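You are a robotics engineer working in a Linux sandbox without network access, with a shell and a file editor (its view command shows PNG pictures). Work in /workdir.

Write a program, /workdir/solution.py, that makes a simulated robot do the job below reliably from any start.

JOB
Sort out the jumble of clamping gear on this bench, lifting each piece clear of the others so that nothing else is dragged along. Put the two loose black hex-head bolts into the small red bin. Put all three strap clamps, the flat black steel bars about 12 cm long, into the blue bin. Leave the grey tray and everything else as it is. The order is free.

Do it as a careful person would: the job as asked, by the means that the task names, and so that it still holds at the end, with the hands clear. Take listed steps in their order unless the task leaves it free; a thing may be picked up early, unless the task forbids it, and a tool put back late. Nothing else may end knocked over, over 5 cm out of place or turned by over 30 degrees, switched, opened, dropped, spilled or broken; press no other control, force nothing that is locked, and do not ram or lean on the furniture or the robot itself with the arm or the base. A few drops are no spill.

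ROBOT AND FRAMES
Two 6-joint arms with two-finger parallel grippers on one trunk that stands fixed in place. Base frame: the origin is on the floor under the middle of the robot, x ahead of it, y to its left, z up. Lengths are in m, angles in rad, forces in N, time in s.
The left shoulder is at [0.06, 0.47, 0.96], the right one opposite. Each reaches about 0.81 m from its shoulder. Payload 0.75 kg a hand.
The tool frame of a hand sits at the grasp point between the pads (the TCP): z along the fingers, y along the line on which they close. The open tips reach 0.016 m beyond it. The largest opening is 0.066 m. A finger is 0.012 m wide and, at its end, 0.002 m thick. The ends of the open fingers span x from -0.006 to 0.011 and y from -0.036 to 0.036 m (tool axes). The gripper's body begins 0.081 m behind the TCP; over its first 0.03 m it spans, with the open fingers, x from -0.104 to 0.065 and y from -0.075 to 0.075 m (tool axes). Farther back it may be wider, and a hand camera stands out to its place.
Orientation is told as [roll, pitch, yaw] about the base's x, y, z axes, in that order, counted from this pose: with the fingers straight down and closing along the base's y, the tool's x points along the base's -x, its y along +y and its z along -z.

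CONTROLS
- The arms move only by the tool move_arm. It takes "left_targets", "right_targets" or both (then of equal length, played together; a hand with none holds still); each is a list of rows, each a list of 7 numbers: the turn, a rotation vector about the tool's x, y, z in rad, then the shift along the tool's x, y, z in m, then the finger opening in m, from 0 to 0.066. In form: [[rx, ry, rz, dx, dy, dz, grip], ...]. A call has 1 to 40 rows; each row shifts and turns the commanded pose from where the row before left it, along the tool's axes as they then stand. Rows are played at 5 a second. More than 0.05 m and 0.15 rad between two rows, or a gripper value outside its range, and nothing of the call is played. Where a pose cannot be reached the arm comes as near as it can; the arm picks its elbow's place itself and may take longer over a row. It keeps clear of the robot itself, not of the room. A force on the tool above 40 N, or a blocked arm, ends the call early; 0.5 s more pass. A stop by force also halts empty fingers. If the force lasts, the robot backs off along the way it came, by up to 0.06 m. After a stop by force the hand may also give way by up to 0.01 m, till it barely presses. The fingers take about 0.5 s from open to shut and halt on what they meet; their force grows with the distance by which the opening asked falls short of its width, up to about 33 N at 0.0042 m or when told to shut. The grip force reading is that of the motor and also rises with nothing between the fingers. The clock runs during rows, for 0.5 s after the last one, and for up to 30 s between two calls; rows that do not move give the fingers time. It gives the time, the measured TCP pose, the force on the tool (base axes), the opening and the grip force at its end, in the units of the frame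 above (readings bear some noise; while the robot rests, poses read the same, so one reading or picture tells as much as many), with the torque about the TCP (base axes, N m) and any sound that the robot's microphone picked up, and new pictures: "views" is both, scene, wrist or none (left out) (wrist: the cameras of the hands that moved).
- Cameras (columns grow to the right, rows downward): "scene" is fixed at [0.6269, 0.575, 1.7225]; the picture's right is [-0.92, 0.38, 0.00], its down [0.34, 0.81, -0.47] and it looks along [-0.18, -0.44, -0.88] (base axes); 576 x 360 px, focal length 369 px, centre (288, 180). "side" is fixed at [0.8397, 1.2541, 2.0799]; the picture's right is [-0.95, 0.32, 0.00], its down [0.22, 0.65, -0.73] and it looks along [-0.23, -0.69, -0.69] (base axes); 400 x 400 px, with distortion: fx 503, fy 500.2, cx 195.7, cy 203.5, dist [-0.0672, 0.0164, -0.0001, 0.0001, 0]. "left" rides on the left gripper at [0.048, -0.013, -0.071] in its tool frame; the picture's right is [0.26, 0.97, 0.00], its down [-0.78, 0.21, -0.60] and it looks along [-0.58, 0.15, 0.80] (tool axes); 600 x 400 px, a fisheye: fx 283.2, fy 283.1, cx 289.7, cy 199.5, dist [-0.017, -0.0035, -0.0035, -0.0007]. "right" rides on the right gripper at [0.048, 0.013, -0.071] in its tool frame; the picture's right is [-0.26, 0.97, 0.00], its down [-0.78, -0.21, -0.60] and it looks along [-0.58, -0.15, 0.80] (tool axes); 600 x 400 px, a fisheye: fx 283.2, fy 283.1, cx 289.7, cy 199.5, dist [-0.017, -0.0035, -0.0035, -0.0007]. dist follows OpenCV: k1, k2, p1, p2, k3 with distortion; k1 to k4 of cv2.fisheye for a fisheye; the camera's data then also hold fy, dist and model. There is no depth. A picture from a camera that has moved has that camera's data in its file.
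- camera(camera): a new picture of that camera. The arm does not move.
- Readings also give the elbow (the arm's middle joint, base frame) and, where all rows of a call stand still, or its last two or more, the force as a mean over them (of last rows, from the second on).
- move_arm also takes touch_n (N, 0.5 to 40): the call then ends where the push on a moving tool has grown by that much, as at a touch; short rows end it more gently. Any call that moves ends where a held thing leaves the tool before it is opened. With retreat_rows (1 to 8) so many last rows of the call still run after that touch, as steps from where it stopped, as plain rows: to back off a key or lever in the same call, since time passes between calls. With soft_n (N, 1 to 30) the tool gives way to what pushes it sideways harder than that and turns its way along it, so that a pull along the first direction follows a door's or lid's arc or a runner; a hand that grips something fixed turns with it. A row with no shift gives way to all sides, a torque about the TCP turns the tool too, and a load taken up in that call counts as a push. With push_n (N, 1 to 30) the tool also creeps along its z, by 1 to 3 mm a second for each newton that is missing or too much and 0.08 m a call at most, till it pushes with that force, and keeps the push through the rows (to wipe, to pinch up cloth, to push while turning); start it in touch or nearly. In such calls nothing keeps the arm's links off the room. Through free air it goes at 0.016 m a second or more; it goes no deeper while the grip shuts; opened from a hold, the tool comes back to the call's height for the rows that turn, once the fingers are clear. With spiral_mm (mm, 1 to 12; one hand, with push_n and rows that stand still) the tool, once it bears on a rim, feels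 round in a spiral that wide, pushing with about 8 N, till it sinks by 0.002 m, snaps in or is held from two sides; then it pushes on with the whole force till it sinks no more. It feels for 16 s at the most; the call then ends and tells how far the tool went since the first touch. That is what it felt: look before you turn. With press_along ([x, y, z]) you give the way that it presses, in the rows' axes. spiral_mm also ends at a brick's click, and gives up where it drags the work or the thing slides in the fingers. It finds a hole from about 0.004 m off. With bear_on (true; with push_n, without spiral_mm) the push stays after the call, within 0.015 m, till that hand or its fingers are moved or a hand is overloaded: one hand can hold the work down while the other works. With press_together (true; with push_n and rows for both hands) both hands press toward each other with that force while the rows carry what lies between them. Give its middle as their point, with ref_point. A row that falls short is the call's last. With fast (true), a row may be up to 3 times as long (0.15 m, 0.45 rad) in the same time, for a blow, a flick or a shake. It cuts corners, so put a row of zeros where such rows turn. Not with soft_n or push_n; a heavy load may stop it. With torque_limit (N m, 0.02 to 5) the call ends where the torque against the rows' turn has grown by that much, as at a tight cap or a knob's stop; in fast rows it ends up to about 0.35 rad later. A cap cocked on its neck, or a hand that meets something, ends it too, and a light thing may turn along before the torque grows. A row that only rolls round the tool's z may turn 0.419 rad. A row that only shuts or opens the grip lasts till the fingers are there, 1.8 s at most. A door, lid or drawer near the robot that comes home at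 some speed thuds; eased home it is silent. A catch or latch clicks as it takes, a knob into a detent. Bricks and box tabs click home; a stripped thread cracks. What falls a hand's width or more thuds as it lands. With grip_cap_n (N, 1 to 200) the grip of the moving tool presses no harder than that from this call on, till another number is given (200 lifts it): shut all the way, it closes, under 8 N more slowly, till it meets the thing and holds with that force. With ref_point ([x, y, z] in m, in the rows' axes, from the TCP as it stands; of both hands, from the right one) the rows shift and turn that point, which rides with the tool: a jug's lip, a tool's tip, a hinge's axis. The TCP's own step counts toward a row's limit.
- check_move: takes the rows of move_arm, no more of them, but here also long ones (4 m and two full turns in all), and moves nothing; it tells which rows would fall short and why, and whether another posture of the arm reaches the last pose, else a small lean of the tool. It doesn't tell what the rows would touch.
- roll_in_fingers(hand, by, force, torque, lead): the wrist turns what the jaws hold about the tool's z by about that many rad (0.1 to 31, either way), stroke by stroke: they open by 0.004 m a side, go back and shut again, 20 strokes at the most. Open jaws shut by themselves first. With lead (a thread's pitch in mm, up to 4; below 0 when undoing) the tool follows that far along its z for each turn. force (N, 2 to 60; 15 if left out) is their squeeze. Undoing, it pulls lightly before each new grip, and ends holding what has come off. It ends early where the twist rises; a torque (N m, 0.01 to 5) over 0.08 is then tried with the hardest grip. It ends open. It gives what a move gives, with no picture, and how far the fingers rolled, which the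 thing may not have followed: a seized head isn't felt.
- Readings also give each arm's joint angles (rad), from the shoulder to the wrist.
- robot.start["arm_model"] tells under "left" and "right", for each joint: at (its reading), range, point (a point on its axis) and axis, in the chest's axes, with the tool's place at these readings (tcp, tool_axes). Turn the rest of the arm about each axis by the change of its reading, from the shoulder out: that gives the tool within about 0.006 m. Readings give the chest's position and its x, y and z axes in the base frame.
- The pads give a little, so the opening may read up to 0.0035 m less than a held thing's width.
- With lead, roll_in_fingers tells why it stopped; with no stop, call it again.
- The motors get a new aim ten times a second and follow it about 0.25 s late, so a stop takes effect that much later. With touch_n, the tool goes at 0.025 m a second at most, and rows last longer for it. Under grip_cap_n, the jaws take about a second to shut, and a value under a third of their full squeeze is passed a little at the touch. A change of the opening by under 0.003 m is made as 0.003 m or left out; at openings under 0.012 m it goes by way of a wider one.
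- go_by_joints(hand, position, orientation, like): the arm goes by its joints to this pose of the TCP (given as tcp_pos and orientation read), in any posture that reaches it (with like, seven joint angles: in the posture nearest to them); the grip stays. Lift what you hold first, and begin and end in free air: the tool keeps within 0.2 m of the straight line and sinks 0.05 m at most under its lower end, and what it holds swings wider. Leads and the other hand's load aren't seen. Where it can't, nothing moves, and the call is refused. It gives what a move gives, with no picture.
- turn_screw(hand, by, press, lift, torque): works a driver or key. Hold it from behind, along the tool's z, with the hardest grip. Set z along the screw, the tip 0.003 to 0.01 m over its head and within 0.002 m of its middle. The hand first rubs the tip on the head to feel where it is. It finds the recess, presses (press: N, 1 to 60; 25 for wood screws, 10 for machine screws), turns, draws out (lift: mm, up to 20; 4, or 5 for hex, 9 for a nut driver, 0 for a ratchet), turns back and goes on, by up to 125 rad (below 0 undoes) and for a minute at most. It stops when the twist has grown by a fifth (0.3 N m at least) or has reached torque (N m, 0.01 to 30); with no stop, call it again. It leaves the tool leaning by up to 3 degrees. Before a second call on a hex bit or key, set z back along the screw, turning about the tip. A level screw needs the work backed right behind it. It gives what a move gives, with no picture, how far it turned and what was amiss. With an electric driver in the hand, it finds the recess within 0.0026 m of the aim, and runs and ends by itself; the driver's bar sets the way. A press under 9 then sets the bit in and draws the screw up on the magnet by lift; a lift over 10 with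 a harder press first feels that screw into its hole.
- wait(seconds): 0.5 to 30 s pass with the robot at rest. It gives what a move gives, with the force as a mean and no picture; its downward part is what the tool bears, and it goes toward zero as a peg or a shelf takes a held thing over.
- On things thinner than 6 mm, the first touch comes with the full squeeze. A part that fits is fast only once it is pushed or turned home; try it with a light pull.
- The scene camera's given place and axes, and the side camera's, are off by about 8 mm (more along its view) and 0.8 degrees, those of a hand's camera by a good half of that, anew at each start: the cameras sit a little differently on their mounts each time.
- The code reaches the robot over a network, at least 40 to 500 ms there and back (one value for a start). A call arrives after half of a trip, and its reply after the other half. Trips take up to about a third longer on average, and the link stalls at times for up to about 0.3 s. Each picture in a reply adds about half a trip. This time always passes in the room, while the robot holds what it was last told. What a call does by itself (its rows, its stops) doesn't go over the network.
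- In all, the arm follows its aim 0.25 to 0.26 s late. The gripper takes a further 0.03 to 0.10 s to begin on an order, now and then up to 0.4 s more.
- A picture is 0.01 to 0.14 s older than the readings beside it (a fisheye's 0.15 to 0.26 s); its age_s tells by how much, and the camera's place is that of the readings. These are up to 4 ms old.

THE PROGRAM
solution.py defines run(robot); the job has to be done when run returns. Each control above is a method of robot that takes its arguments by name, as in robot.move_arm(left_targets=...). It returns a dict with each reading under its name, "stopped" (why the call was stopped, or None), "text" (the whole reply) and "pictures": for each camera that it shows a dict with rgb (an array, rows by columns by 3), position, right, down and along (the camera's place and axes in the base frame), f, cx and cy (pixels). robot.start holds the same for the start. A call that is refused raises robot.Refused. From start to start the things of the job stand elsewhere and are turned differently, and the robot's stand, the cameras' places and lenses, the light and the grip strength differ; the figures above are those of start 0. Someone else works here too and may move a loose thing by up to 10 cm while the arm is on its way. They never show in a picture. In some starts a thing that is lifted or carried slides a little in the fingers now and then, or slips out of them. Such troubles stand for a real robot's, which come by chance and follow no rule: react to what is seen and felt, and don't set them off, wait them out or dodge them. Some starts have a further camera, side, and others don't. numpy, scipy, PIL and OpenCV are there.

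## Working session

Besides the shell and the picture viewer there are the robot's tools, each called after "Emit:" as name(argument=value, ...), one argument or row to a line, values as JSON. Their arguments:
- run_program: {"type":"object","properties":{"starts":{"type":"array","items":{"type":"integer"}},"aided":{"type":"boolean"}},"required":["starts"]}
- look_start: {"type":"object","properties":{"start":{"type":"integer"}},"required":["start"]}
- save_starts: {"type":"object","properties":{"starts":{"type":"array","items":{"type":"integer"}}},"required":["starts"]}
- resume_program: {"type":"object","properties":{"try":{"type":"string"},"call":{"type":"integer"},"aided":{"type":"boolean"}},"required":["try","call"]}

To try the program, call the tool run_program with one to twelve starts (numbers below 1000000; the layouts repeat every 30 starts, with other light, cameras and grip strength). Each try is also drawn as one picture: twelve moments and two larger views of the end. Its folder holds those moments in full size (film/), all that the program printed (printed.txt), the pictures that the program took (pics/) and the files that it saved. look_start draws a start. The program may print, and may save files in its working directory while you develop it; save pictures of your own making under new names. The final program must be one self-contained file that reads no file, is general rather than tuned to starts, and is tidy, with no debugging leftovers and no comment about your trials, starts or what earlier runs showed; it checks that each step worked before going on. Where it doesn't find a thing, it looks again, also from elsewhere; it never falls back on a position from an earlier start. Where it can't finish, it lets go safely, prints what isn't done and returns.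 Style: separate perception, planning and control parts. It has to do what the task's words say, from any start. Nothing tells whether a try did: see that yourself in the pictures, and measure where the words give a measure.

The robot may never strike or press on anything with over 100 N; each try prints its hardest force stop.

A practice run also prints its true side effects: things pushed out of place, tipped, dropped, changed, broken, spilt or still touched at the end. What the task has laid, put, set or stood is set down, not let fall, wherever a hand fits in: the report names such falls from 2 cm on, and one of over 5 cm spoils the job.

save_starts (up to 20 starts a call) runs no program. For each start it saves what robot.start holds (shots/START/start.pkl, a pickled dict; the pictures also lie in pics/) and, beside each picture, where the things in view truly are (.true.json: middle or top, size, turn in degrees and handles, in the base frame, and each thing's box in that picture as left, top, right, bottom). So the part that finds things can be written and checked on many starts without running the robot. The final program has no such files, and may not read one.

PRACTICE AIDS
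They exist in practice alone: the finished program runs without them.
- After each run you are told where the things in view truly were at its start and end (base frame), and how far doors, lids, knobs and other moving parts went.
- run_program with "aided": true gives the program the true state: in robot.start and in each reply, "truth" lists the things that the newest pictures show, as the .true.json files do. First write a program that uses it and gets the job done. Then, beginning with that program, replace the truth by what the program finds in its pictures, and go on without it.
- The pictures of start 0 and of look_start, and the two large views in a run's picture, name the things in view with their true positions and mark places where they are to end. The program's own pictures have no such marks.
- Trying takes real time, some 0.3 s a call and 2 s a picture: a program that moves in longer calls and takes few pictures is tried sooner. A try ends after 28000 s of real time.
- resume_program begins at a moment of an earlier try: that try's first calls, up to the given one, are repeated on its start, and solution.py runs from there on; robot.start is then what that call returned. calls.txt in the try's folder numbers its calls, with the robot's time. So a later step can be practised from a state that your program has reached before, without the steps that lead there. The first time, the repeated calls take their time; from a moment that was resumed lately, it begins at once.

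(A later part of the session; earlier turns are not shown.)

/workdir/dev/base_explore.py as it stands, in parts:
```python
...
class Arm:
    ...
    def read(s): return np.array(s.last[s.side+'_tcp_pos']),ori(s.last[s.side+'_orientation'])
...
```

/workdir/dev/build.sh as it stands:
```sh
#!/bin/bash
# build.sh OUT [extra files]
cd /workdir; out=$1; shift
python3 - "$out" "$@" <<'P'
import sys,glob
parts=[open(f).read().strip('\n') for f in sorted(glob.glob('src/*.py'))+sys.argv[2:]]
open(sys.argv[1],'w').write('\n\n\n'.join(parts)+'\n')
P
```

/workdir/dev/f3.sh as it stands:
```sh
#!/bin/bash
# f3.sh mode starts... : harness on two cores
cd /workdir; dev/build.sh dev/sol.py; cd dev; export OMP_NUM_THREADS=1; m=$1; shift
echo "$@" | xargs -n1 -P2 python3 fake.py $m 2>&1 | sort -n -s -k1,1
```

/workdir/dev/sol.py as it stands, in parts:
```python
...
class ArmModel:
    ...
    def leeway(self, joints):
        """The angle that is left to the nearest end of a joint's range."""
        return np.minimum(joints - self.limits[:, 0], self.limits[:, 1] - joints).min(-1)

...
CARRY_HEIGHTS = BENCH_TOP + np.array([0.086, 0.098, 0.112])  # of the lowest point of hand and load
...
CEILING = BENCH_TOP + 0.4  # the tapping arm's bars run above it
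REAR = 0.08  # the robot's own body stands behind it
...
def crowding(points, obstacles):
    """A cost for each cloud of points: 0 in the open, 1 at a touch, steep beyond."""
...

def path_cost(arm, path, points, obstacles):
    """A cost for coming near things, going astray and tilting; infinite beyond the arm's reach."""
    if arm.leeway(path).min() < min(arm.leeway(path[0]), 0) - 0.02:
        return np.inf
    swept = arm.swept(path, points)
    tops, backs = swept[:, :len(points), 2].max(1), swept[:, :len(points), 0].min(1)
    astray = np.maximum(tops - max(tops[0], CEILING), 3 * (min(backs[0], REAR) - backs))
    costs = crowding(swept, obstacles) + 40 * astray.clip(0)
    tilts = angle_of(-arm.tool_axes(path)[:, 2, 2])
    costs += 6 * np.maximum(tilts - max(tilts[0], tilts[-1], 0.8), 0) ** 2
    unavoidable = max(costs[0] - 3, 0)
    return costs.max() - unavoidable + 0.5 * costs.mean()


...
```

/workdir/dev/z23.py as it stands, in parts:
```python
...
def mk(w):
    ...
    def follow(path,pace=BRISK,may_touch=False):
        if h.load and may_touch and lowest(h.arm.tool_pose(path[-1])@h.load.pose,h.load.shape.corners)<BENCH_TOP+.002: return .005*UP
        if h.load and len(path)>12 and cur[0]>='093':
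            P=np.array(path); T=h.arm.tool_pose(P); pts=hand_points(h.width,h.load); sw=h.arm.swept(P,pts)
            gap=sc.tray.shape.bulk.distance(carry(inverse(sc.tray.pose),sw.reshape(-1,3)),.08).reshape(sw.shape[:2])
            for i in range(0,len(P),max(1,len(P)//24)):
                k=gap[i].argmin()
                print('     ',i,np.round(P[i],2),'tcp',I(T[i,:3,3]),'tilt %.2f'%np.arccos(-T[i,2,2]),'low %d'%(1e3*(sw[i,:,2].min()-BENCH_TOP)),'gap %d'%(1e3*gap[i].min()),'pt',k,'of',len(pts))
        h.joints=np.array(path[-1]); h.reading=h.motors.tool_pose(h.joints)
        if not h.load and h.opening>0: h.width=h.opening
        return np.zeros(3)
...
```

```bash
cd /workdir && export OMP_NUM_THREADS=1 && PYTHONPATH=dev:$PYTHONPATH python3 - <<'E'
s=open('src/64_route.py').read()
old='''def path_cost(arm, path, points, obstacles):
    """A cost for coming near things, going astray and tilting; infinite beyond the arm's reach."""
    if arm.leeway(path).min() < min(arm.leeway(path[0]), 0) - 0.02:
        return np.inf
    swept = arm.swept(path, points)
    tops, backs = swept[:, :len(points), 2].max(1), swept[:, :len(points), 0].min(1)
    astray = np.maximum(tops - max(tops[0], CEILING), 3 * (min(backs[0], REAR) - backs))
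    costs = crowding(swept, obstacles) + 40 * astray.clip(0)
'''
new='''def dips_in(levels):
    """How far each level lies under the travelling height, between higher ones before and after."""
    before, after = np.maximum.accumulate(levels), np.maximum.accumulate(levels[::-1])[::-1]
    return np.minimum(np.minimum(before, after), CARRY_HEIGHTS[0]) - levels


def path_cost(arm, path, points, obstacles):
    """A cost for coming near things, straying, dipping and tilting; infinite beyond reach."""
    if arm.leeway(path).min() < min(arm.leeway(path[0]), 0) - 0.02:
        return np.inf
    swept = arm.swept(path, points)
    heights, backs = swept[:, :len(points), 2], swept[:, :len(points), 0].min(1)
    tops = heights.max(1)
    astray = np.maximum(tops - max(tops[0], CEILING), 3 * (min(backs[0], REAR) - backs))
    costs = crowding(swept, obstacles) + 40 * astray.clip(0)
    costs += (np.maximum(dips_in(heights.min(1)) - 0.008, 0) / 0.012) ** 2
'''
assert s.count(old)==1
open('src/64_route.py','w').write(s.replace(old,new))
E
dev/build.sh dev/sol.py; cd dev; sed -i 's/max(1,len(P)\/\/24)/max(1,len(P)\/\/8)/' z23.py; PYTHONPATH=/workdir/dev:$PYTHONPATH timeout 560 python3 z23.py 065_start299 096 2>&1 | cut -c1-150 | sed -n '/^073/,$p'
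```

```text
073_left off 1 mm 0.01 
  take [473  29 796] 0
087_left off 8 mm 0.22 
089_left off 3 mm 0.22 
093_left off 5 mm 0.21 
  carry 0.0 [-4  0 18] 18.4 [690 183 803] -69 | bin [657 145 776] 100 beam [ 543 -191  776] -119 ['[629 137 796] 121', '[648 168 796] 119']
      0 [-0.94  1.1   0.66  0.35  1.27  2.07] tcp [462  26 857] tilt 0.39 low 28 gap 15 pt 582 of 638
      3 [-0.94  1.1   0.63  0.41  1.07  1.96] tcp [492  -8 876] tilt 0.54 low 56 gap 21 pt 541 of 638
      6 [-0.94  1.1   0.61  0.47  0.87  1.85] tcp [516 -41 904] tilt 0.73 low 92 gap 58 pt 576 of 638
      9 [-0.93  1.1   0.61  0.49  0.7   1.77] tcp [531 -65 926] tilt 0.86 low 111 gap 76 pt 539 of 638
      12 [-0.9   1.1   0.63  0.4   0.59  1.74] tcp [539 -68 923] tilt 0.90 low 112 gap 77 pt 539 of 638
      15 [-0.87  1.1   0.57  0.2   0.7   1.88] tcp [537 -61 927] tilt 0.80 low 111 gap 76 pt 541 of 638
      18 [-0.84  1.1   0.48  0.03  0.9   1.99] tcp [527 -49 938] tilt 0.67 low 111 gap 77 pt 541 of 638
      21 [-0.82  1.1   0.42 -0.04  1.06  2.02] tcp [516 -36 945] tilt 0.57 low 111 gap 77 pt 541 of 638
      24 [-0.8   1.1   0.36 -0.11  1.26  2.03] tcp [499 -18 952] tilt 0.44 low 111 gap 77 pt 541 of 638
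      27 [-0.78  1.1   0.32 -0.14  1.43  2.02] tcp [481   1 956] tilt 0.33 low 110 gap 75 pt 541 of 638
      30 [-0.71  1.1   0.3  -0.17  1.5   1.95] tcp [502  34 960] tilt 0.30 low 111 gap 77 pt 541 of 638
096_left off 97 mm 1.05 
  carry 0.0 [ 2  0 15] 15.6 [677 181 803] -69 | bin [657 145 776] 100 beam [ 543 -191  776] -119 ['[629 137 796] 121', '[648 168 796] 119']
      0 [-0.79  1.11  0.54 -0.04  0.75  0.91] tcp [556 -40 923] tilt 0.75 low 75 gap 40 pt 541 of 638
      8 [-0.95  1.11  0.52 -0.35  0.59  0.8 ] tcp [ 457 -154  964] tilt 0.97 low 111 gap 77 pt 541 of 638
      16 [-1.06  1.11  0.57 -0.58  0.52  0.47] tcp [ 373 -204  963] tilt 1.03 low 112 gap 77 pt 540 of 638
      24 [-1.16  1.11  0.55 -0.64  0.64 -0.01] tcp [ 282 -228  959] tilt 0.97 low 111 gap 80 pt 0 of 638
      32 [-1.25  1.11  0.55 -0.66  0.77 -0.42] tcp [ 206 -232  947] tilt 0.88 low 111 gap 80 pt 0 of 638
      40 [-1.2   1.11  0.55 -0.64  0.85 -0.74] tcp [ 229 -214  937] tilt 0.82 low 112 gap 80 pt 0 of 638
      48 [-0.98  1.11  0.56 -0.6   0.9  -1.08] tcp [ 369 -153  927] tilt 0.77 low 112 gap 77 pt 540 of 638
      56 [-0.76  1.11  0.56 -0.57  0.95 -1.42] tcp [490 -64 919] tilt 0.73 low 112 gap 77 pt 540 of 638
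      64 [-0.46  1.11  0.56 -0.52  1.03 -1.89] tcp [614  95 909] tilt 0.66 low 98 gap 63 pt 538 of 638
```

```bash
cd /workdir; (time dev/f3.sh j 125 122 137 143 148 149 135 139 124 121 123 128 145 140 130 138 179 209 239 269 299 173 203 152 155) > dev/dip_after.txt 2>&1; echo done
```

```text
Still running in the background as job /tmp/bash_jobs.1000/a6fefa772240 (pid 9975).
```

```bash
cd /workdir; cat /tmp/bash_jobs.1000/a6fefa772240/rc 2>/dev/null; pgrep -af fake.py; md5sum solution.py; sed -E 's/chuck [0-9]+ //; s/ q3 [0-9.]+//; s/ lean [0-9.]+ tilt [0-9.]+//' dev/dip_after.txt | cut -c1-190
```

```text
9982 xargs -n1 -P2 python3 fake.py j
ca6694a30ef8d3ed3c841daa7ab0562b  solution.py
```

```bash
cd /workdir; sed -E 's/chuck [0-9]+ //; s/ q3 [0-9.]+//; s/ lean [0-9.]+ tilt [0-9.]+//' dev/dip_after.txt | cut -c1-190
```

```text
121 tray 14  beam 16,21 bin -1 pc 4  0>4 0>3 4 0>3 2>3 2>2  79s
122 tray 14 ['L8@52', 'e19@66', 'L18@52'] beam 5,26 bin 0 pc -1  0>7 0>7 4 0>6 2>3 2>3  147s
123 tray 13 ['e14@71'] beam 17,23 bin 1 pc 7  0>4 0>3 3 0>4 2>3 2>3  88s
124 tray 13 ['L20@53'] beam 19,23 bin 0 pc 3  1>4 0>4 4 0>5 2>3 2>3  85s
125 tray 14  beam 7,24 bin -2 pc 4  1>12 1>11 4 1>11 2>3 2>3  171s
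128 tray 14  beam 18,22 bin 0 pc 0  2>9 1>6 4 1>5 2>3 2>3  75s
130 tray 13 ['L14@71'] beam 25,21 bin 0 pc 7  0>4 0>3 3 0>2 2>3 2>2  40s
135 tray 14  beam 17,20 bin 1 pc 1  0>5 0>4 3 0>6 2>4 2>4  121s
137 tray 13 ['L8@77'] beam 16,26 bin -3 pc 5  0>8 0>8 4 0>8 2>3 2>3  153s
138 tray 14 ['L8@11'] beam 27,22 bin 1 pc 4  6>6 2>7 6 4 2>5 2>3 2>2  30s
139 tray 14  beam 19,27 bin -1 pc 2  1>4 0>6 4 0>5 2>3 2>3  86s
140 tray 13 ['L17@54', 'e21@64'] beam 25,26 bin 0 pc 6  0>3 0>3 4 0>3 2>3 2>2  31s
143 tray 13 ['L21@53', 'e23@62', 'e30@55'] beam 15,25 bin 1 pc 1  2>8 1>7 4 2>6 2>3 2>3  133s
145 tray 15  beam 14,25 bin 0 pc 3  1>7 0>4 4 1>4 2>3 2>3  74s
148 tray 14  beam 17,27 bin 0 pc 8  1>6 0>6 4 0>6 2>3 2>3  139s
149 tray 14 ['L15@70', 'L24@53', 'e28@57'] beam 14,25 bin -1 pc 1  1>8 1>7 3 1>6 2>2 2>2  136s
152 tray 14 ['e25@53', 'L13@46', 'e12@73'] beam 17,20 bin 0 pc 2  0>7 0>7 4 0>5 2>3 2>3  131s
155 tray 13  beam 12,22 bin -1 pc 1  2>13 0>11 4 2>10 2>3 2>3  232s
173 tray 14  beam 16,23 bin 1 pc 1  2>7 1>6 5 2>6 2>3 2>3  138s
179 tray 13  beam 7,25 bin -2 pc 4  1>10 1>9 4 1>11 2>2 2>3  151s
203 tray 13  beam 18,24 bin 0 pc 4  1>7 0>7 4 1>2 2>3 2>3  68s
209 tray 13 ['L21@59', 'e14@71'] beam 8,26 bin -2 pc 7  2>8 1>8 4 1>9 2>2 2>2  151s
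239 tray 13 ['L19@52', 'e9@76', 'L13@72', 'L8@77'] beam 13,26 bin -1 pc 1  1>8 0>8 4 1>8 2>2 2>3  122s
269 tray 14 ['L15@70', 'e15@70'] beam 14,26 bin -1 pc 0  1>10 1>8 3 1>6 2>3 2>3  151s
299 tray 13 ['L15@64', 'L18@67', 'L23@62'] beam 14,26 bin -2 pc 0  1>11 1>9 4 1>14 2>2 2>3  162s

real	25m39.142s
user	45m54.750s
sys	1m48.050s
```

```bash
cd /workdir && dev/build.sh solution.py && cp solution.py dev/safe_066.py && cp -r src dev/src_066 && python3 -m py_compile solution.py && awk 'length>100' solution.py | wc -l && diff dev/safe_062.py solution.py; md5sum solution.py
```

```text
0
1547a1548,1553
> def dips_in(levels):
>     """How far each level lies under the travelling height, between higher ones before and after."""
>     before, after = np.maximum.accumulate(levels), np.maximum.accumulate(levels[::-1])[::-1]
>     return np.minimum(np.minimum(before, after), CARRY_HEIGHTS[0]) - levels
> 
> 
1549c1555
<     """A cost for coming near things, going astray and tilting; infinite beyond the arm's reach."""
---
>     """A cost for coming near things, straying, dipping and tilting; infinite beyond reach."""
1553c1559,1560
<     tops, backs = swept[:, :len(points), 2].max(1), swept[:, :len(points), 0].min(1)
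---
>     heights, backs = swept[:, :len(points), 2], swept[:, :len(points), 0].min(1)
>     tops = heights.max(1)
1555a1563
>     costs += (np.maximum(dips_in(heights.min(1)) - 0.008, 0) / 0.012) ** 2
9ea1e65fcccf001eb31dcd607011a0a7  solution.py
```

Emit:
run_program(
  starts=[329,303,304,306,307,323],
)

```text
start 329: the program ran to its end; ended at 510 s after 156 calls; force stops 0; side effects: none; picture: runs/066_start329/film.png
truly, at the start (base frame, m): long hex bolt middle [0.425, -0.135, 0.791], turned -120.0 degrees; reject bin middle [0.457, -0.431, 0.806], turned -157.0 degrees; long hex bolt middle [0.488, -0.13, 0.791], turned -70.0 degrees; strap clamp middle [0.474, 0.047, 0.799], turned 180.0 degrees; parts bin middle [0.655, 0.144, 0.812], turned 11.0 degrees; strap clamp middle [0.425, -0.026, 0.799], turned -90.0 degrees; strap clamp middle [0.488, -0.026, 0.799], turned -90.0 degrees; first bench front tapping arm lower bar middle [0.343, -0.05, 1.335], turned to -0.0 degrees (shut 9.0, open -56.0); first bench front tapping arm gas spring rod middle [0.504, -0.066, 1.283], turned to -0.0 degrees (shut -80.0, open 80.0); first bench front tapping arm elbow middle [0.559, -0.155, 1.24], turned to -0.0 degrees (shut -64.0, open 236.0); empty tap holder middle [0.04, 0.099, 1.273], turned -180.0 degrees; first bench front tapping arm gas spring middle [0.413, -0.021, 1.385], slid to -0.0 (shut -0.12, open 0.12); first bench front tapping arm chuck middle [0.04, 0.099, 1.31], turned to -0.0 degrees (shut 0.0, open 360.0); first bench front tapping arm upper bar middle [0.347, -0.051, 1.431], turned to -0.0 degrees (shut -61.0, open 14.0); report tray middle [0.455, -0.06, 0.793], turned -90.0 degrees; first bench front tapping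 arm housing middle [0.707, 0.095, 1.095], turned to 0.0 degrees (shut -110.0, open 110.0)
truly, at the end (base frame, m): long hex bolt middle [0.453, -0.414, 0.79], turned -136.0 degrees; reject bin middle [0.457, -0.431, 0.806], turned -157.0 degrees; long hex bolt middle [0.47, -0.446, 0.792], turned -147.0 degrees; strap clamp middle [0.633, 0.143, 0.799], turned 121.0 degrees; parts bin middle [0.653, 0.144, 0.812], turned 11.0 degrees; strap clamp middle [0.688, 0.184, 0.799], turned -59.0 degrees; strap clamp middle [0.656, 0.172, 0.799], turned -58.0 degrees; empty tap holder middle [0.445, 0.34, 0.813], turned 180.0 degrees; setting block middle [0.675, -0.39, 0.802], turned -132.0 degrees; shop rag middle [0.667, -0.259, 0.789], its own corners [[0.706, -0.19, 0.787], [0.62, -0.242, 0.777], [0.695, -0.33, 0.777], [0.611, -0.247, 0.777]], 40% lying open; first bench rear tapping arm housing middle [0.67, -0.62, 1.095], turned to 0.0 degrees (shut -110.0, open 110.0); first bench right drawer middle [0.5, -0.266, 0.602], slid to 0.0 (shut 0.0, open 0.38); report tray middle [0.452, -0.061, 0.793], turned -90.0 degrees; adjustable wrench middle [0.787, -0.227, 0.784], turned -140.0 degrees; first bench rear tapping arm power switch middle [0.768, -0.499, 1.19], turned to 0.0 degrees (shut 0.0, open 90.0); first bench front tapping arm elbow middle [0.559, -0.155, 1.24], turned to -0.0 degrees (shut -64.0, open 236.0)
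truly, parts that move: first bench front tapping arm lower bar turns from 9 (shut) to -56 (open) degrees: -0 at the start, -0 to -0 on the way, -0 at the end; first bench front tapping arm gas spring rod turns from -80 (shut) to 80 (open) degrees: -0 at the start, -0 to -0 on the way, -0 at the end; first bench front tapping arm elbow turns from -64 (shut) to 236 (open) degrees: -0 at the start, -0 to -0 on the way, -0 at the end; first bench front tapping arm gas spring slides from -120 (shut) to 120 (open) mm: -0 at the start, -0 to -0 on the way, -0 at the end; first bench front tapping arm chuck turns from 0 (shut) to 360 (open) degrees: -0 at the start, -0 to -0 on the way, -0 at the end; first bench front tapping arm upper bar turns from -61 (shut) to 14 (open) degrees: -0 at the start, -0 to -0 on the way, -0 at the end; first bench front tapping arm housing turns from -110 (shut) to 110 (open) degrees: 0 at the start, 0 to 0 on the way, 0 at the end; first bench rear tapping arm housing turns from -110 (shut) to 110 (open) degrees: 0 at the start, 0 to 0 on the way, 0 at the end
Setback: the bolt slipped out

start 303: the program ran to its end; ended at 738 s after 211 calls; force stops 0; side effects: strap was dropped, not set down; strap clamp was let fall 14 cm into its place; picture: runs/066_start303/film.png
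truly, at the start (base frame, m): long hex bolt middle [0.375, -0.085, 0.791], turned -120.0 degrees; reject bin middle [0.382, -0.399, 0.806], turned 134.0 degrees; long hex bolt middle [0.438, -0.08, 0.791], turned -70.0 degrees; strap clamp middle [0.424, 0.097, 0.799], turned 180.0 degrees; parts bin middle [0.609, 0.264, 0.812], turned -34.0 degrees; strap clamp middle [0.375, 0.024, 0.799], turned -90.0 degrees; strap clamp middle [0.438, 0.024, 0.799], turned -90.0 degrees; first bench front tapping arm lower bar middle [0.293, 0.0, 1.335], turned to -0.0 degrees (shut 9.0, open -56.0); first bench front tapping arm elbow middle [0.509, -0.105, 1.24], turned to -0.0 degrees (shut -64.0, open 236.0); first bench front tapping arm gas spring rod middle [0.454, -0.016, 1.283], turned to -0.0 degrees (shut -80.0, open 80.0); report tray middle [0.405, -0.01, 0.793], turned -90.0 degrees; first bench front tapping arm housing middle [0.657, 0.145, 1.095], turned to 0.0 degrees (shut -110.0, open 110.0); first bench front tapping arm gas spring middle [0.363, 0.029, 1.385], slid to -0.0 (shut -0.12, open 0.12); empty tap holder middle [0.395, 0.39, 0.813], turned 180.0 degrees; first bench front tapping arm upper bar middle [0.297, -0.001, 1.431], turned to -0.0 degrees (shut -61.0, open 14.0); shop rag middle [0.617, -0.001, 0.787], its own corners [[0.665, 0.032, 0.777], [0.585, -0.011, 0.777], [0.52, -0.04, 0.777], [0.692, -0.05, 0.777]], 49% lying open
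truly, at the end (base frame, m): long hex bolt middle [0.401, -0.379, 0.791], turned 136.0 degrees; reject bin middle [0.382, -0.399, 0.806], turned 134.0 degrees; long hex bolt middle [0.367, -0.416, 0.792], turned -24.0 degrees; strap clamp middle [0.584, 0.214, 0.799], turned -56.0 degrees; parts bin middle [0.615, 0.269, 0.812], turned -36.0 degrees; strap clamp middle [0.507, 0.17, 0.786], turned -62.0 degrees; strap clamp middle [0.626, 0.28, 0.799], turned -55.0 degrees; empty tap holder middle [0.395, 0.39, 0.813], turned 180.0 degrees; setting block middle [0.625, -0.34, 0.802], turned -132.0 degrees; first bench rear tapping arm housing middle [0.62, -0.57, 1.095], turned to 0.0 degrees (shut -110.0, open 110.0); shop rag middle [0.617, -0.209, 0.789], its own corners [[0.656, -0.14, 0.787], [0.57, -0.193, 0.777], [0.645, -0.281, 0.777], [0.561, -0.198, 0.777]], 40% lying open; first bench rear tapping arm power switch middle [0.717, -0.45, 1.19], turned to 0.0 degrees (shut 0.0, open 90.0); first bench front tapping arm housing middle [0.657, 0.145, 1.095], turned to 0.0 degrees (shut -110.0, open 110.0); adjustable wrench middle [0.737, -0.177, 0.784], turned -140.0 degrees; first bench front tapping arm power switch middle [0.733, 0.28, 1.19], turned to 0.0 degrees (shut 0.0, open 90.0); report tray middle [0.404, -0.013, 0.793], turned -90.0 degrees
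truly, parts that move: first bench front tapping arm lower bar turns from 9 (shut) to -56 (open) degrees: -0 at the start, -0 to -0 on the way, -0 at the end; first bench front tapping arm elbow turns from -64 (shut) to 236 (open) degrees: -0 at the start, -0 to -0 on the way, -0 at the end; first bench front tapping arm gas spring rod turns from -80 (shut) to 80 (open) degrees: -0 at the start, -0 to -0 on the way, -0 at the end; first bench front tapping arm housing turns from -110 (shut) to 110 (open) degrees: 0 at the start, 0 to 0 on the way, 0 at the end; first bench front tapping arm gas spring slides from -120 (shut) to 120 (open) mm: -0 at the start, -0 to -0 on the way, -0 at the end; first bench front tapping arm upper bar turns from -61 (shut) to 14 (open) degrees: -0 at the start, -0 to -0 on the way, -0 at the end; first bench rear tapping arm housing turns from -110 (shut) to 110 (open) degrees: 0 at the start, 0 to 0 on the way, 0 at the end; first bench rear tapping arm power switch turns from 0 (shut) to 90 (open) degrees: 0 at the start, 0 to 0 on the way, 0 at the end
Setback: the strap clamp slipped out
Setback: the fingers did not shut on the strap clamp alone
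Setback: the fingers did not shut on the strap clamp alone
Setback: the fingers did not shut on the strap clamp alone
Setback: the fingers did not shut on the strap clamp alone
Setback: the fingers did not shut on the strap clamp alone
Setback: the strap clamp slipped out
Setback: the fingers did not shut on the strap clamp alone
Not done: a strap clamp is not seen in the blue bin.

start 304: the program ran to its end; ended at 477 s after 157 calls; force stops 0; side effects: none; picture: runs/066_start304/film.png
truly, at the start (base frame, m): long hex bolt middle [0.425, -0.085, 0.791], turned -120.0 degrees; reject bin middle [0.527, -0.289, 0.806], turned 105.0 degrees; long hex bolt middle [0.488, -0.08, 0.791], turned -70.0 degrees; strap clamp middle [0.474, 0.097, 0.799], turned 180.0 degrees; parts bin middle [0.651, 0.289, 0.812], turned 84.0 degrees; strap clamp middle [0.425, 0.024, 0.799], turned -90.0 degrees; strap clamp middle [0.488, 0.024, 0.799], turned -90.0 degrees; first bench front tapping arm lower bar middle [0.343, 0.0, 1.335], turned to -0.0 degrees (shut 9.0, open -56.0); first bench front tapping arm gas spring rod middle [0.504, -0.016, 1.283], turned to -0.0 degrees (shut -80.0, open 80.0); empty tap holder middle [0.04, 0.148, 1.273], turned 180.0 degrees; first bench front tapping arm elbow middle [0.559, -0.105, 1.24], turned to -0.0 degrees (shut -64.0, open 236.0); first bench front tapping arm gas spring middle [0.413, 0.029, 1.385], slid to -0.0 (shut -0.12, open 0.12); report tray middle [0.455, -0.01, 0.793], turned -90.0 degrees; first bench front tapping arm chuck middle [0.04, 0.148, 1.31], turned to -0.0 degrees (shut 0.0, open 360.0); first bench front tapping arm upper bar middle [0.347, -0.001, 1.431], turned to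 -0.0 degrees (shut -61.0, open 14.0); empty tap holder middle [0.445, 0.39, 0.813], turned 180.0 degrees
truly, at the end (base frame, m): long hex bolt middle [0.51, -0.292, 0.791], turned -76.0 degrees; reject bin middle [0.527, -0.289, 0.806], turned 105.0 degrees; long hex bolt middle [0.556, -0.284, 0.79], turned -92.0 degrees; strap clamp middle [0.677, 0.281, 0.799], turned 83.0 degrees; parts bin middle [0.651, 0.289, 0.812], turned 84.0 degrees; strap clamp middle [0.591, 0.293, 0.799], turned -95.0 degrees; strap clamp middle [0.632, 0.289, 0.799], turned -86.0 degrees; empty tap holder middle [0.445, 0.39, 0.813], turned 180.0 degrees; setting block middle [0.675, -0.34, 0.802], turned -132.0 degrees; first bench rear tapping arm housing middle [0.67, -0.57, 1.095], turned to 0.0 degrees (shut -110.0, open 110.0); shop rag middle [0.667, -0.209, 0.789], its own corners [[0.706, -0.14, 0.787], [0.62, -0.193, 0.777], [0.695, -0.281, 0.777], [0.611, -0.198, 0.777]], 40% lying open; first bench right drawer middle [0.5, -0.216, 0.602], slid to 0.0 (shut 0.0, open 0.38); first bench left drawer middle [0.5, 0.216, 0.602], slid to 0.0 (shut 0.0, open 0.38); first bench front tapping arm housing middle [0.707, 0.145, 1.095], turned to 0.0 degrees (shut -110.0, open 110.0); first bench rear tapping arm power switch middle [0.767, -0.45, 1.19], turned to 0.0 degrees (shut 0.0, open 90.0); adjustable wrench middle [0.787, -0.177, 0.784], turned -140.0 degrees
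truly, parts that move: first bench front tapping arm lower bar turns from 9 (shut) to -56 (open) degrees: -0 at the start, -0 to -0 on the way, -0 at the end; first bench front tapping arm gas spring rod turns from -80 (shut) to 80 (open) degrees: -0 at the start, -0 to -0 on the way, -0 at the end; first bench front tapping arm elbow turns from -64 (shut) to 236 (open) degrees: -0 at the start, -0 to -0 on the way, -0 at the end; first bench front tapping arm gas spring slides from -120 (shut) to 120 (open) mm: -0 at the start, -0 to -0 on the way, -0 at the end; first bench front tapping arm chuck turns from 0 (shut) to 360 (open) degrees: -0 at the start, -0 to -0 on the way, -0 at the end; first bench front tapping arm upper bar turns from -61 (shut) to 14 (open) degrees: -0 at the start, -0 to -0 on the way, -0 at the end; first bench rear tapping arm housing turns from -110 (shut) to 110 (open) degrees: 0 at the start, 0 to 0 on the way, 0 at the end; first bench front tapping arm housing turns from -110 (shut) to 110 (open) degrees: 0 at the start, 0 to 0 on the way, 0 at the end
Setback: the strap clamp slipped out
Setback: the bolt slipped out

start 306: the program ran to its end; ended at 402 s after 138 calls; force stops 0; side effects: none; picture: runs/066_start306/film.png
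truly, at the start (base frame, m): long hex bolt middle [0.425, -0.085, 0.791], turned -120.0 degrees; reject bin middle [0.386, -0.26, 0.806], turned -172.0 degrees; long hex bolt middle [0.488, -0.08, 0.791], turned -70.0 degrees; strap clamp middle [0.474, 0.097, 0.799], turned 180.0 degrees; parts bin middle [0.641, 0.301, 0.812], turned 161.0 degrees; strap clamp middle [0.425, 0.024, 0.799], turned -90.0 degrees; strap clamp middle [0.488, 0.024, 0.799], turned -90.0 degrees; first bench front tapping arm lower bar middle [0.343, 0.0, 1.335], turned to -0.0 degrees (shut 9.0, open -56.0); empty tap holder middle [0.445, 0.39, 0.813], turned 180.0 degrees; first bench front tapping arm gas spring rod middle [0.504, -0.016, 1.283], turned to -0.0 degrees (shut -80.0, open 80.0); first bench front tapping arm elbow middle [0.559, -0.105, 1.24], turned to -0.0 degrees (shut -64.0, open 236.0); report tray middle [0.455, -0.01, 0.793], turned -90.0 degrees; first bench front tapping arm housing middle [0.707, 0.145, 1.095], turned to 0.0 degrees (shut -110.0, open 110.0); first bench front tapping arm gas spring middle [0.413, 0.029, 1.385], slid to -0.0 (shut -0.12, open 0.12); empty tap holder middle [0.04, 0.148, 1.273], turned 180.0 degrees; first bench front tapping arm upper bar middle [0.347, -0.001, 1.431], turned to -0.0 degrees (shut -61.0, open 14.0)
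truly, at the end (base frame, m): long hex bolt middle [0.382, -0.233, 0.791], turned -170.0 degrees; reject bin middle [0.386, -0.26, 0.806], turned -172.0 degrees; long hex bolt middle [0.392, -0.28, 0.792], turned 0.0 degrees; strap clamp middle [0.671, 0.357, 0.799], turned 152.0 degrees; parts bin middle [0.642, 0.302, 0.812], turned 160.0 degrees; strap clamp middle [0.652, 0.316, 0.799], turned -39.0 degrees; strap clamp middle [0.622, 0.244, 0.799], turned -38.0 degrees; empty tap holder middle [0.445, 0.39, 0.813], turned 180.0 degrees; setting block middle [0.675, -0.34, 0.802], turned -132.0 degrees; first bench rear tapping arm housing middle [0.67, -0.57, 1.095], turned to 0.0 degrees (shut -110.0, open 110.0); shop rag middle [0.667, -0.209, 0.789], its own corners [[0.706, -0.14, 0.787], [0.62, -0.193, 0.777], [0.695, -0.281, 0.777], [0.611, -0.198, 0.777]], 40% lying open; first bench front tapping arm housing middle [0.707, 0.145, 1.095], turned to 0.0 degrees (shut -110.0, open 110.0); first bench rear tapping arm power switch middle [0.767, -0.45, 1.19], turned to 0.0 degrees (shut 0.0, open 90.0); adjustable wrench middle [0.787, -0.177, 0.784], turned -140.0 degrees; report tray middle [0.456, -0.01, 0.793], turned -90.0 degrees; first bench front tapping arm power switch middle [0.783, 0.28, 1.19], turned to 0.0 degrees (shut 0.0, open 90.0)
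truly, parts that move: first bench front tapping arm lower bar turns from 9 (shut) to -56 (open) degrees: -0 at the start, -0 to -0 on the way, -0 at the end; first bench front tapping arm gas spring rod turns from -80 (shut) to 80 (open) degrees: -0 at the start, -0 to -0 on the way, -0 at the end; first bench front tapping arm elbow turns from -64 (shut) to 236 (open) degrees: -0 at the start, -0 to -0 on the way, -0 at the end; first bench front tapping arm housing turns from -110 (shut) to 110 (open) degrees: 0 at the start, 0 to 0 on the way, 0 at the end; first bench front tapping arm gas spring slides from -120 (shut) to 120 (open) mm: -0 at the start, -0 to -0 on the way, -0 at the end; first bench front tapping arm upper bar turns from -61 (shut) to 14 (open) degrees: -0 at the start, -0 to -0 on the way, -0 at the end; first bench rear tapping arm housing turns from -110 (shut) to 110 (open) degrees: 0 at the start, 0 to 0 on the way, 0 at the end; first bench left drawer slides from 0 (shut) to 380 (open) mm: 0 at the start, 0 to 0 on the way, 0 at the end

start 307: the program ran to its end; ended at 388 s after 132 calls; force stops 0; side effects: none; picture: runs/066_start307/film.png
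truly, at the start (base frame, m): long hex bolt middle [0.375, -0.085, 0.791], turned -120.0 degrees; reject bin middle [0.489, -0.262, 0.806], turned -14.0 degrees; long hex bolt middle [0.438, -0.08, 0.791], turned -70.0 degrees; strap clamp middle [0.424, 0.097, 0.799], turned 180.0 degrees; parts bin middle [0.601, 0.279, 0.812], turned 118.0 degrees; strap clamp middle [0.375, 0.024, 0.799], turned -90.0 degrees; strap clamp middle [0.438, 0.024, 0.799], turned -90.0 degrees; first bench front tapping arm lower bar middle [0.293, 0.0, 1.335], turned to -0.0 degrees (shut 9.0, open -56.0); report tray middle [0.405, -0.01, 0.793], turned -90.0 degrees; first bench front tapping arm elbow middle [0.509, -0.105, 1.24], turned to -0.0 degrees (shut -64.0, open 236.0); first bench front tapping arm gas spring rod middle [0.454, -0.016, 1.283], turned to -0.0 degrees (shut -80.0, open 80.0); first bench front tapping arm gas spring middle [0.363, 0.029, 1.385], slid to -0.0 (shut -0.12, open 0.12); empty tap holder middle [-0.01, 0.149, 1.273], turned -180.0 degrees; first bench front tapping arm chuck middle [-0.01, 0.149, 1.31], turned to -0.0 degrees (shut 0.0, open 360.0); first bench front tapping arm upper bar middle [0.297, -0.001, 1.431], turned to -0.0 degrees (shut -61.0, open 14.0); shop rag middle [0.617, -0.001, 0.787], its own corners [[0.665, 0.032, 0.777], [0.585, -0.011, 0.777], [0.52, -0.04, 0.777], [0.692, -0.05, 0.777]], 49% lying open
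truly, at the end (base frame, m): long hex bolt middle [0.494, -0.239, 0.792], turned 142.0 degrees; reject bin middle [0.489, -0.265, 0.806], turned -16.0 degrees; long hex bolt middle [0.487, -0.279, 0.79], turned -33.0 degrees; strap clamp middle [0.584, 0.268, 0.799], turned 99.0 degrees; parts bin middle [0.601, 0.279, 0.812], turned 118.0 degrees; strap clamp middle [0.549, 0.249, 0.799], turned -70.0 degrees; strap clamp middle [0.62, 0.287, 0.799], turned -80.0 degrees; empty tap holder middle [0.395, 0.39, 0.813], turned 180.0 degrees; setting block middle [0.625, -0.34, 0.802], turned -132.0 degrees; first bench rear tapping arm housing middle [0.62, -0.57, 1.095], turned to 0.0 degrees (shut -110.0, open 110.0); shop rag middle [0.617, -0.209, 0.789], its own corners [[0.656, -0.14, 0.787], [0.57, -0.192, 0.777], [0.645, -0.28, 0.777], [0.561, -0.197, 0.777]], 40% lying open; first bench rear tapping arm power switch middle [0.718, -0.449, 1.19], turned to 0.0 degrees (shut 0.0, open 90.0); first bench front tapping arm housing middle [0.657, 0.145, 1.095], turned to 0.0 degrees (shut -110.0, open 110.0); adjustable wrench middle [0.737, -0.177, 0.784], turned -140.0 degrees; first bench right drawer middle [0.45, -0.216, 0.602], slid to 0.0 (shut 0.0, open 0.38); first bench front tapping arm power switch middle [0.733, 0.28, 1.19], turned to 0.0 degrees (shut 0.0, open 90.0)
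truly, parts that move: first bench front tapping arm lower bar turns from 9 (shut) to -56 (open) degrees: -0 at the start, -0 to -0 on the way, -0 at the end; first bench front tapping arm elbow turns from -64 (shut) to 236 (open) degrees: -0 at the start, -0 to -0 on the way, -0 at the end; first bench front tapping arm gas spring rod turns from -80 (shut) to 80 (open) degrees: -0 at the start, -0 to -0 on the way, -0 at the end; first bench front tapping arm gas spring slides from -120 (shut) to 120 (open) mm: -0 at the start, -0 to -0 on the way, -0 at the end; first bench front tapping arm chuck turns from 0 (shut) to 360 (open) degrees: -0 at the start, -0 to -0 on the way, -0 at the end; first bench front tapping arm upper bar turns from -61 (shut) to 14 (open) degrees: -0 at the start, -0 to -0 on the way, -0 at the end; first bench rear tapping arm housing turns from -110 (shut) to 110 (open) degrees: 0 at the start, 0 to 0 on the way, 0 at the end; first bench rear tapping arm power switch turns from 0 (shut) to 90 (open) degrees: 0 at the start, 0 to 0 on the way, 0 at the end
Setback: the strap clamp slipped out

start 323: the program ran to its end; ended at 436 s after 155 calls; force stops 0; side effects: none; picture: runs/066_start323/film.png
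truly, at the start (base frame, m): long hex bolt middle [0.425, -0.135, 0.791], turned -120.0 degrees; reject bin middle [0.418, -0.419, 0.806], turned 126.0 degrees; long hex bolt middle [0.488, -0.13, 0.791], turned -70.0 degrees; strap clamp middle [0.474, 0.047, 0.799], turned 180.0 degrees; parts bin middle [0.655, 0.259, 0.812], turned 2.0 degrees; strap clamp middle [0.425, -0.026, 0.799], turned -90.0 degrees; strap clamp middle [0.488, -0.026, 0.799], turned -90.0 degrees; empty tap holder middle [0.04, 0.099, 1.273], turned -180.0 degrees; first bench front tapping arm lower bar middle [0.343, -0.05, 1.335], turned to -0.0 degrees (shut 9.0, open -56.0); first bench front tapping arm chuck middle [0.04, 0.099, 1.31], turned to -0.0 degrees (shut 0.0, open 360.0); first bench front tapping arm elbow middle [0.559, -0.155, 1.24], turned to -0.0 degrees (shut -64.0, open 236.0); first bench front tapping arm gas spring rod middle [0.504, -0.066, 1.283], turned to -0.0 degrees (shut -80.0, open 80.0); report tray middle [0.455, -0.06, 0.793], turned -90.0 degrees; first bench front tapping arm gas spring middle [0.413, -0.021, 1.385], slid to -0.0 (shut -0.12, open 0.12); first bench front tapping arm upper bar middle [0.347, -0.051, 1.431], turned to -0.0 degrees (shut -61.0, open 14.0); empty tap holder middle [0.445, 0.34, 0.813], turned 180.0 degrees
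truly, at the end (base frame, m): long hex bolt middle [0.451, -0.423, 0.809], turned 168.0 degrees; reject bin middle [0.418, -0.419, 0.806], turned 126.0 degrees; long hex bolt middle [0.403, -0.431, 0.792], turned 107.0 degrees; strap clamp middle [0.65, 0.323, 0.799], turned -169.0 degrees; parts bin middle [0.652, 0.258, 0.812], turned 2.0 degrees; strap clamp middle [0.633, 0.224, 0.799], turned -67.0 degrees; strap clamp middle [0.66, 0.244, 0.799], turned -66.0 degrees; empty tap holder middle [0.445, 0.34, 0.813], turned 180.0 degrees; setting block middle [0.675, -0.39, 0.802], turned -132.0 degrees; shop rag middle [0.667, -0.259, 0.789], its own corners [[0.706, -0.19, 0.787], [0.62, -0.242, 0.777], [0.695, -0.33, 0.777], [0.611, -0.247, 0.777]], 40% lying open; first bench rear tapping arm housing middle [0.67, -0.62, 1.095], turned to 0.0 degrees (shut -110.0, open 110.0); first bench right drawer middle [0.5, -0.266, 0.602], slid to 0.0 (shut 0.0, open 0.38); report tray middle [0.455, -0.061, 0.793], turned -90.0 degrees; adjustable wrench middle [0.787, -0.227, 0.784], turned -140.0 degrees; first bench front tapping arm elbow middle [0.559, -0.155, 1.24], turned to -0.0 degrees (shut -64.0, open 236.0); first bench rear tapping arm power switch middle [0.768, -0.499, 1.19], turned to 0.0 degrees (shut 0.0, open 90.0)
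truly, parts that move: first bench front tapping arm lower bar turns from 9 (shut) to -56 (open) degrees: -0 at the start, -0 to -0 on the way, -0 at the end; first bench front tapping arm chuck turns from 0 (shut) to 360 (open) degrees: -0 at the start, -0 to -0 on the way, -0 at the end; first bench front tapping arm elbow turns from -64 (shut) to 236 (open) degrees: -0 at the start, -0 to -0 on the way, -0 at the end; first bench front tapping arm gas spring rod turns from -80 (shut) to 80 (open) degrees: -0 at the start, -0 to -0 on the way, -0 at the end; first bench front tapping arm gas spring slides from -120 (shut) to 120 (open) mm: -0 at the start, -0 to -0 on the way, -0 at the end; first bench front tapping arm upper bar turns from -61 (shut) to 14 (open) degrees: -0 at the start, -0 to -0 on the way, -0 at the end; first bench rear tapping arm housing turns from -110 (shut) to 110 (open) degrees: 0 at the start, 0 to 0 on the way, 0 at the end; first bench right drawer slides from 0 (shut) to 380 (open) mm: 0 at the start, 0 to 0 on the way, 0 at the end
Setback: the bolt slipped out
```

```bash
cd /workdir; ls runs/066_start303/pics | grep png | tr '\n' ' ' | sed 's/.png//g'; cat src/90_job.py
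```

```text
000_left 000_right 000_scene 000_side 004_left 007_left 011_left 014_left 019_left 021_left 024_left 035_left 038_left 040_left 045_left 051_left 053_left 056_left 058_left 072_left 074_left 078_left 081_left 083_left 096_left 099_left 101_left 107_left 110_left 113_left 115_left 121_left 124_left 128_left 130_left 136_left 139_left 142_left 144_left 150_left 152_left 155_left 157_left 163_left 165_left 168_left 170_left 177_left 179_left 182_left 184_left 190_left 192_left 196_right 198_right 202_right 204_right 206_right 217_right 219_right 221_right 225_right 227_right 229_right 240_right # --------------------------------------------------------------------------------------
# The job
# --------------------------------------------------------------------------------------

MOST_STEPS = 120
MOST_SURVEYS = 6
MOST_RELAYS = 4
MOST_PICKS = 8  # of one piece
MOST_DELIVERIES = 6  # after one pick


class Job:
    """Chooses what to do next. Each kind of step tells whether there was anything for it to do."""

    def __init__(self, robot):
        self.robot, pictures = robot, robot.start["pictures"]
        hands = [Hand(robot, side) for side in ("left", "right")]
        eyes = [HandCamera(hand.side, pictures[hand.side], hand.reading, hand.width)
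                for hand in hands]
        self.fixed_cameras = [Camera(name, pictures[name])
                              for name in ("scene", "side") if name in pictures]
        self.scene = scene = Scene(self.fixed_cameras + eyes)
        self.workers = [Worker(hand, eye, scene) for hand, eye in zip(hands, eyes)]
        self.active, self.goal, self.set_back = self.workers[0], None, False
        self.targets = (dict.fromkeys(scene.clamps, scene.blue_bin)
                        | dict.fromkeys(scene.bolts, scene.red_bin))
        self.picks, self.searches, self.relays = collections.Counter(), collections.Counter(), 0
        self.failed = {piece: [] for piece in scene.pieces}
        self.surveys, self.viewpoints, self.deliveries, self.delivered = 0, [], 0, set()

    def undone(self):
        return [piece for piece, target in self.targets.items() if not is_stowed(piece, target)]

    def workers_near(self, place):
        """Both arms, with the nearer one first. The one at work has a head start."""
        return sorted(self.workers, key=lambda worker: (np.linalg.norm(worker.arm.shoulder - place)
                                                        - 0.15 * (worker is self.active)))

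    def call_out(self, worker):
        """Gives the room over the bench to one arm."""
        for other in self.workers:
            if other is not worker:
                other.park()
        self.active = worker
        return worker

    def find_fixtures(self):
        self.scene.find_fixtures()
        for worker in self.workers:
            worker.arm.offset = worker.camera.offset

    def unfold(self):
        """Brings out an arm that is folded back, once it is known where the chucks hang."""
        for worker in self.workers:
            if worker.is_folded and self.scene.beam.pose is not None:
                self.call_out(worker).unfold()
                return True
        return False

    def survey(self):
        """Looks for missing large things with all cameras, then again from other places."""
        if all(thing.pose is not None for thing in self.scene.fixtures):
            self.surveys = 0
            return False
        if self.surveys >= (1 if self.active.hand.load else MOST_SURVEYS):
            return False
        self.surveys += 1
        if self.surveys == 2:
            self.call_out(self.active).park()
        elif self.surveys > 2:
            worker = self.call_out(self.workers[self.surveys % 2])
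            half = shifted(WORK_AREA, (0, np.copysign(0.25, worker.arm.shoulder[1]), 0))
            worker.face(spots_around(half, (0.25, 0.25), 0.08), self.viewpoints)
        for camera in self.fixed_cameras:
            camera.take(self.robot.camera(camera=camera.name)["pictures"][camera.name])
        for worker in self.workers:
            worker.take_picture()
        self.find_fixtures()
        return True

    def seek(self, thorough):
        """Looks for a missing piece: at first near where it should be, and later all around."""
        for piece in self.scene.pieces:
            lead = self.scene.tray.pose if piece.last_seen is None else piece.last_seen
            if piece.pose is None and lead is not None and self.searches[piece] <= thorough:
                self.searches[piece] += 1
                areas = self.scene.areas_around(lead[:3, 3])
                everywhere = thorough and piece not in self.delivered
                for spots, walled in areas if everywhere else areas[:2]:
                    if self.search_area(piece, spots, 0.5 if walled else 0.56):
                        self.searches[piece] = 0
                        break
                return True
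        return False

    def search_area(self, piece, spots, least_score):
        """Looks at an area from several places, and tells whether the piece was found."""
        near, other = self.workers_near(spots.mean(0))
        if np.linalg.norm(other.arm.shoulder - spots.mean(0)) > 0.7:
            other = near
        viewpoints = []
        for worker in (near, near, near, other):
            if self.call_out(worker).face(spots[::len(spots) // 40], viewpoints):
                worker.look()
                if len(viewpoints) > 1:
                    tilting = len(viewpoints) > 2
                    self.scene.find_pieces(worker.camera, spots, least_score, tilting)
            if piece.pose is not None:
                return True
        return False

    def straight_to_bin(self, piece):
        """The arms that may take a piece to its bin, with the better one first, and its Goal."""
        to_follow = sum(other.shape is piece.shape for other in self.undone()) - 1
        target = self.targets[piece]
        return self.workers_near(target.pose[:3, 3]), Goal(target, to_follow)

    def by_way_of_tray(self, piece):
        """The same for laying it out in the tray, ready for the arm that is nearer to its bin."""
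        near, far = self.workers_near(self.targets[piece].pose[:3, 3])
        return (far, near), Goal(self.scene.tray, taker=near.arm)

    def choose(self, assign):
        """The piece to take next, with its arm, grasp and Goal: high ones first, then far ones."""
        pieces = [piece for piece in self.undone() if piece.pose is not None
                  and self.targets[piece].pose is not None and self.picks[piece] < MOST_PICKS]
        for choice, layer in itertools.product((0, 1), from_the_top(pieces)):
            options = []
            for piece in layer:
                workers, goal = assign(piece)
                worker, obstacles = workers[choice], self.scene.obstacles(piece)
                grasp = plan_grasp(worker.arm, worker.hand.joints, piece, goal, obstacles,
                                   self.failed[piece])
                if grasp:
                    reach = np.linalg.norm(piece.pose[:3, 3] - worker.arm.shoulder)
                    order = (max(grasp.cost, TIGHT), bool(grasp.ease_out),
                             -reach if piece.shape.heavy else grasp.cost)
                    options.append((order, worker, piece, grasp, goal))
            if options:
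                return min(options, key=lambda option: option[0])[1:]
        return None

    def pick(self, assign):
        if not (chosen := self.choose(assign)):
            return False
        worker, piece, grasp, self.goal = chosen
        self.picks[piece] += 1
        self.deliveries = 0
        self.delivered.discard(piece)
        self.failed[piece].append(grasp)
        self.call_out(worker).take(piece, grasp)
        self.failed[piece].clear()
        if grasp.ease_out and self.picks[piece] <= MOST_PICKS // 2:
            worker.ease_out(grasp.ease_out)
        else:
            worker.lift()
        return True

    def relay(self):
        """Takes up a piece that no arm can bring to its bin from where it lies."""
        self.relays += 1
        return (self.relays <= MOST_RELAYS and self.scene.tray.pose is not None
                and self.pick(self.by_way_of_tray))

    def unload(self):
        """Brings the held piece to its Goal; failing that, back into the tray or just down."""
        worker, load = self.active, self.active.hand.load
        if not load:
            return False
        self.deliveries += 1
        if self.deliveries <= MOST_DELIVERIES:
            worker.deliver(self.goal)
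            self.delivered.add(load.piece)
            worker.check_on(load.piece)
        elif self.deliveries == MOST_DELIVERIES + 1:
            worker.deliver(Goal(self.scene.tray))
        else:
            worker.put_down_here()
        return True

    def recover(self):
        if not self.set_back:
            return False
        self.scene.stir(self.active.hand.pose[:3, 3], 0.005)
        self.active.get_clear()
        self.set_back = False
        return True

    def withdraw(self):
        self.call_out(self.active).park()
        return False

    def repeat(self, steps, most):
        """Again and again, takes the first of the steps that has anything to do."""
        for _ in range(most):
            try:
                if not any(step() for step in steps):
                    return
            except Exception as setback:  # also a refused call, or a fit or plan that broke down
                print(f"{type(setback).__name__}: {setback}")
                self.set_back = True

    def run(self):
        self.find_fixtures()
        self.repeat([self.recover, self.unfold, self.survey, self.unload,
                     lambda: self.seek(thorough=False), lambda: self.pick(self.straight_to_bin),
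                     lambda: self.seek(thorough=True), self.relay], MOST_STEPS)
        self.repeat([self.recover, self.unload, self.withdraw], 3 * MOST_DELIVERIES)
        for piece in self.undone():
            print(f"Not done: a {piece.name} is not seen in the {self.targets[piece].name}.")


def run(robot):
    Job(robot).run()
```

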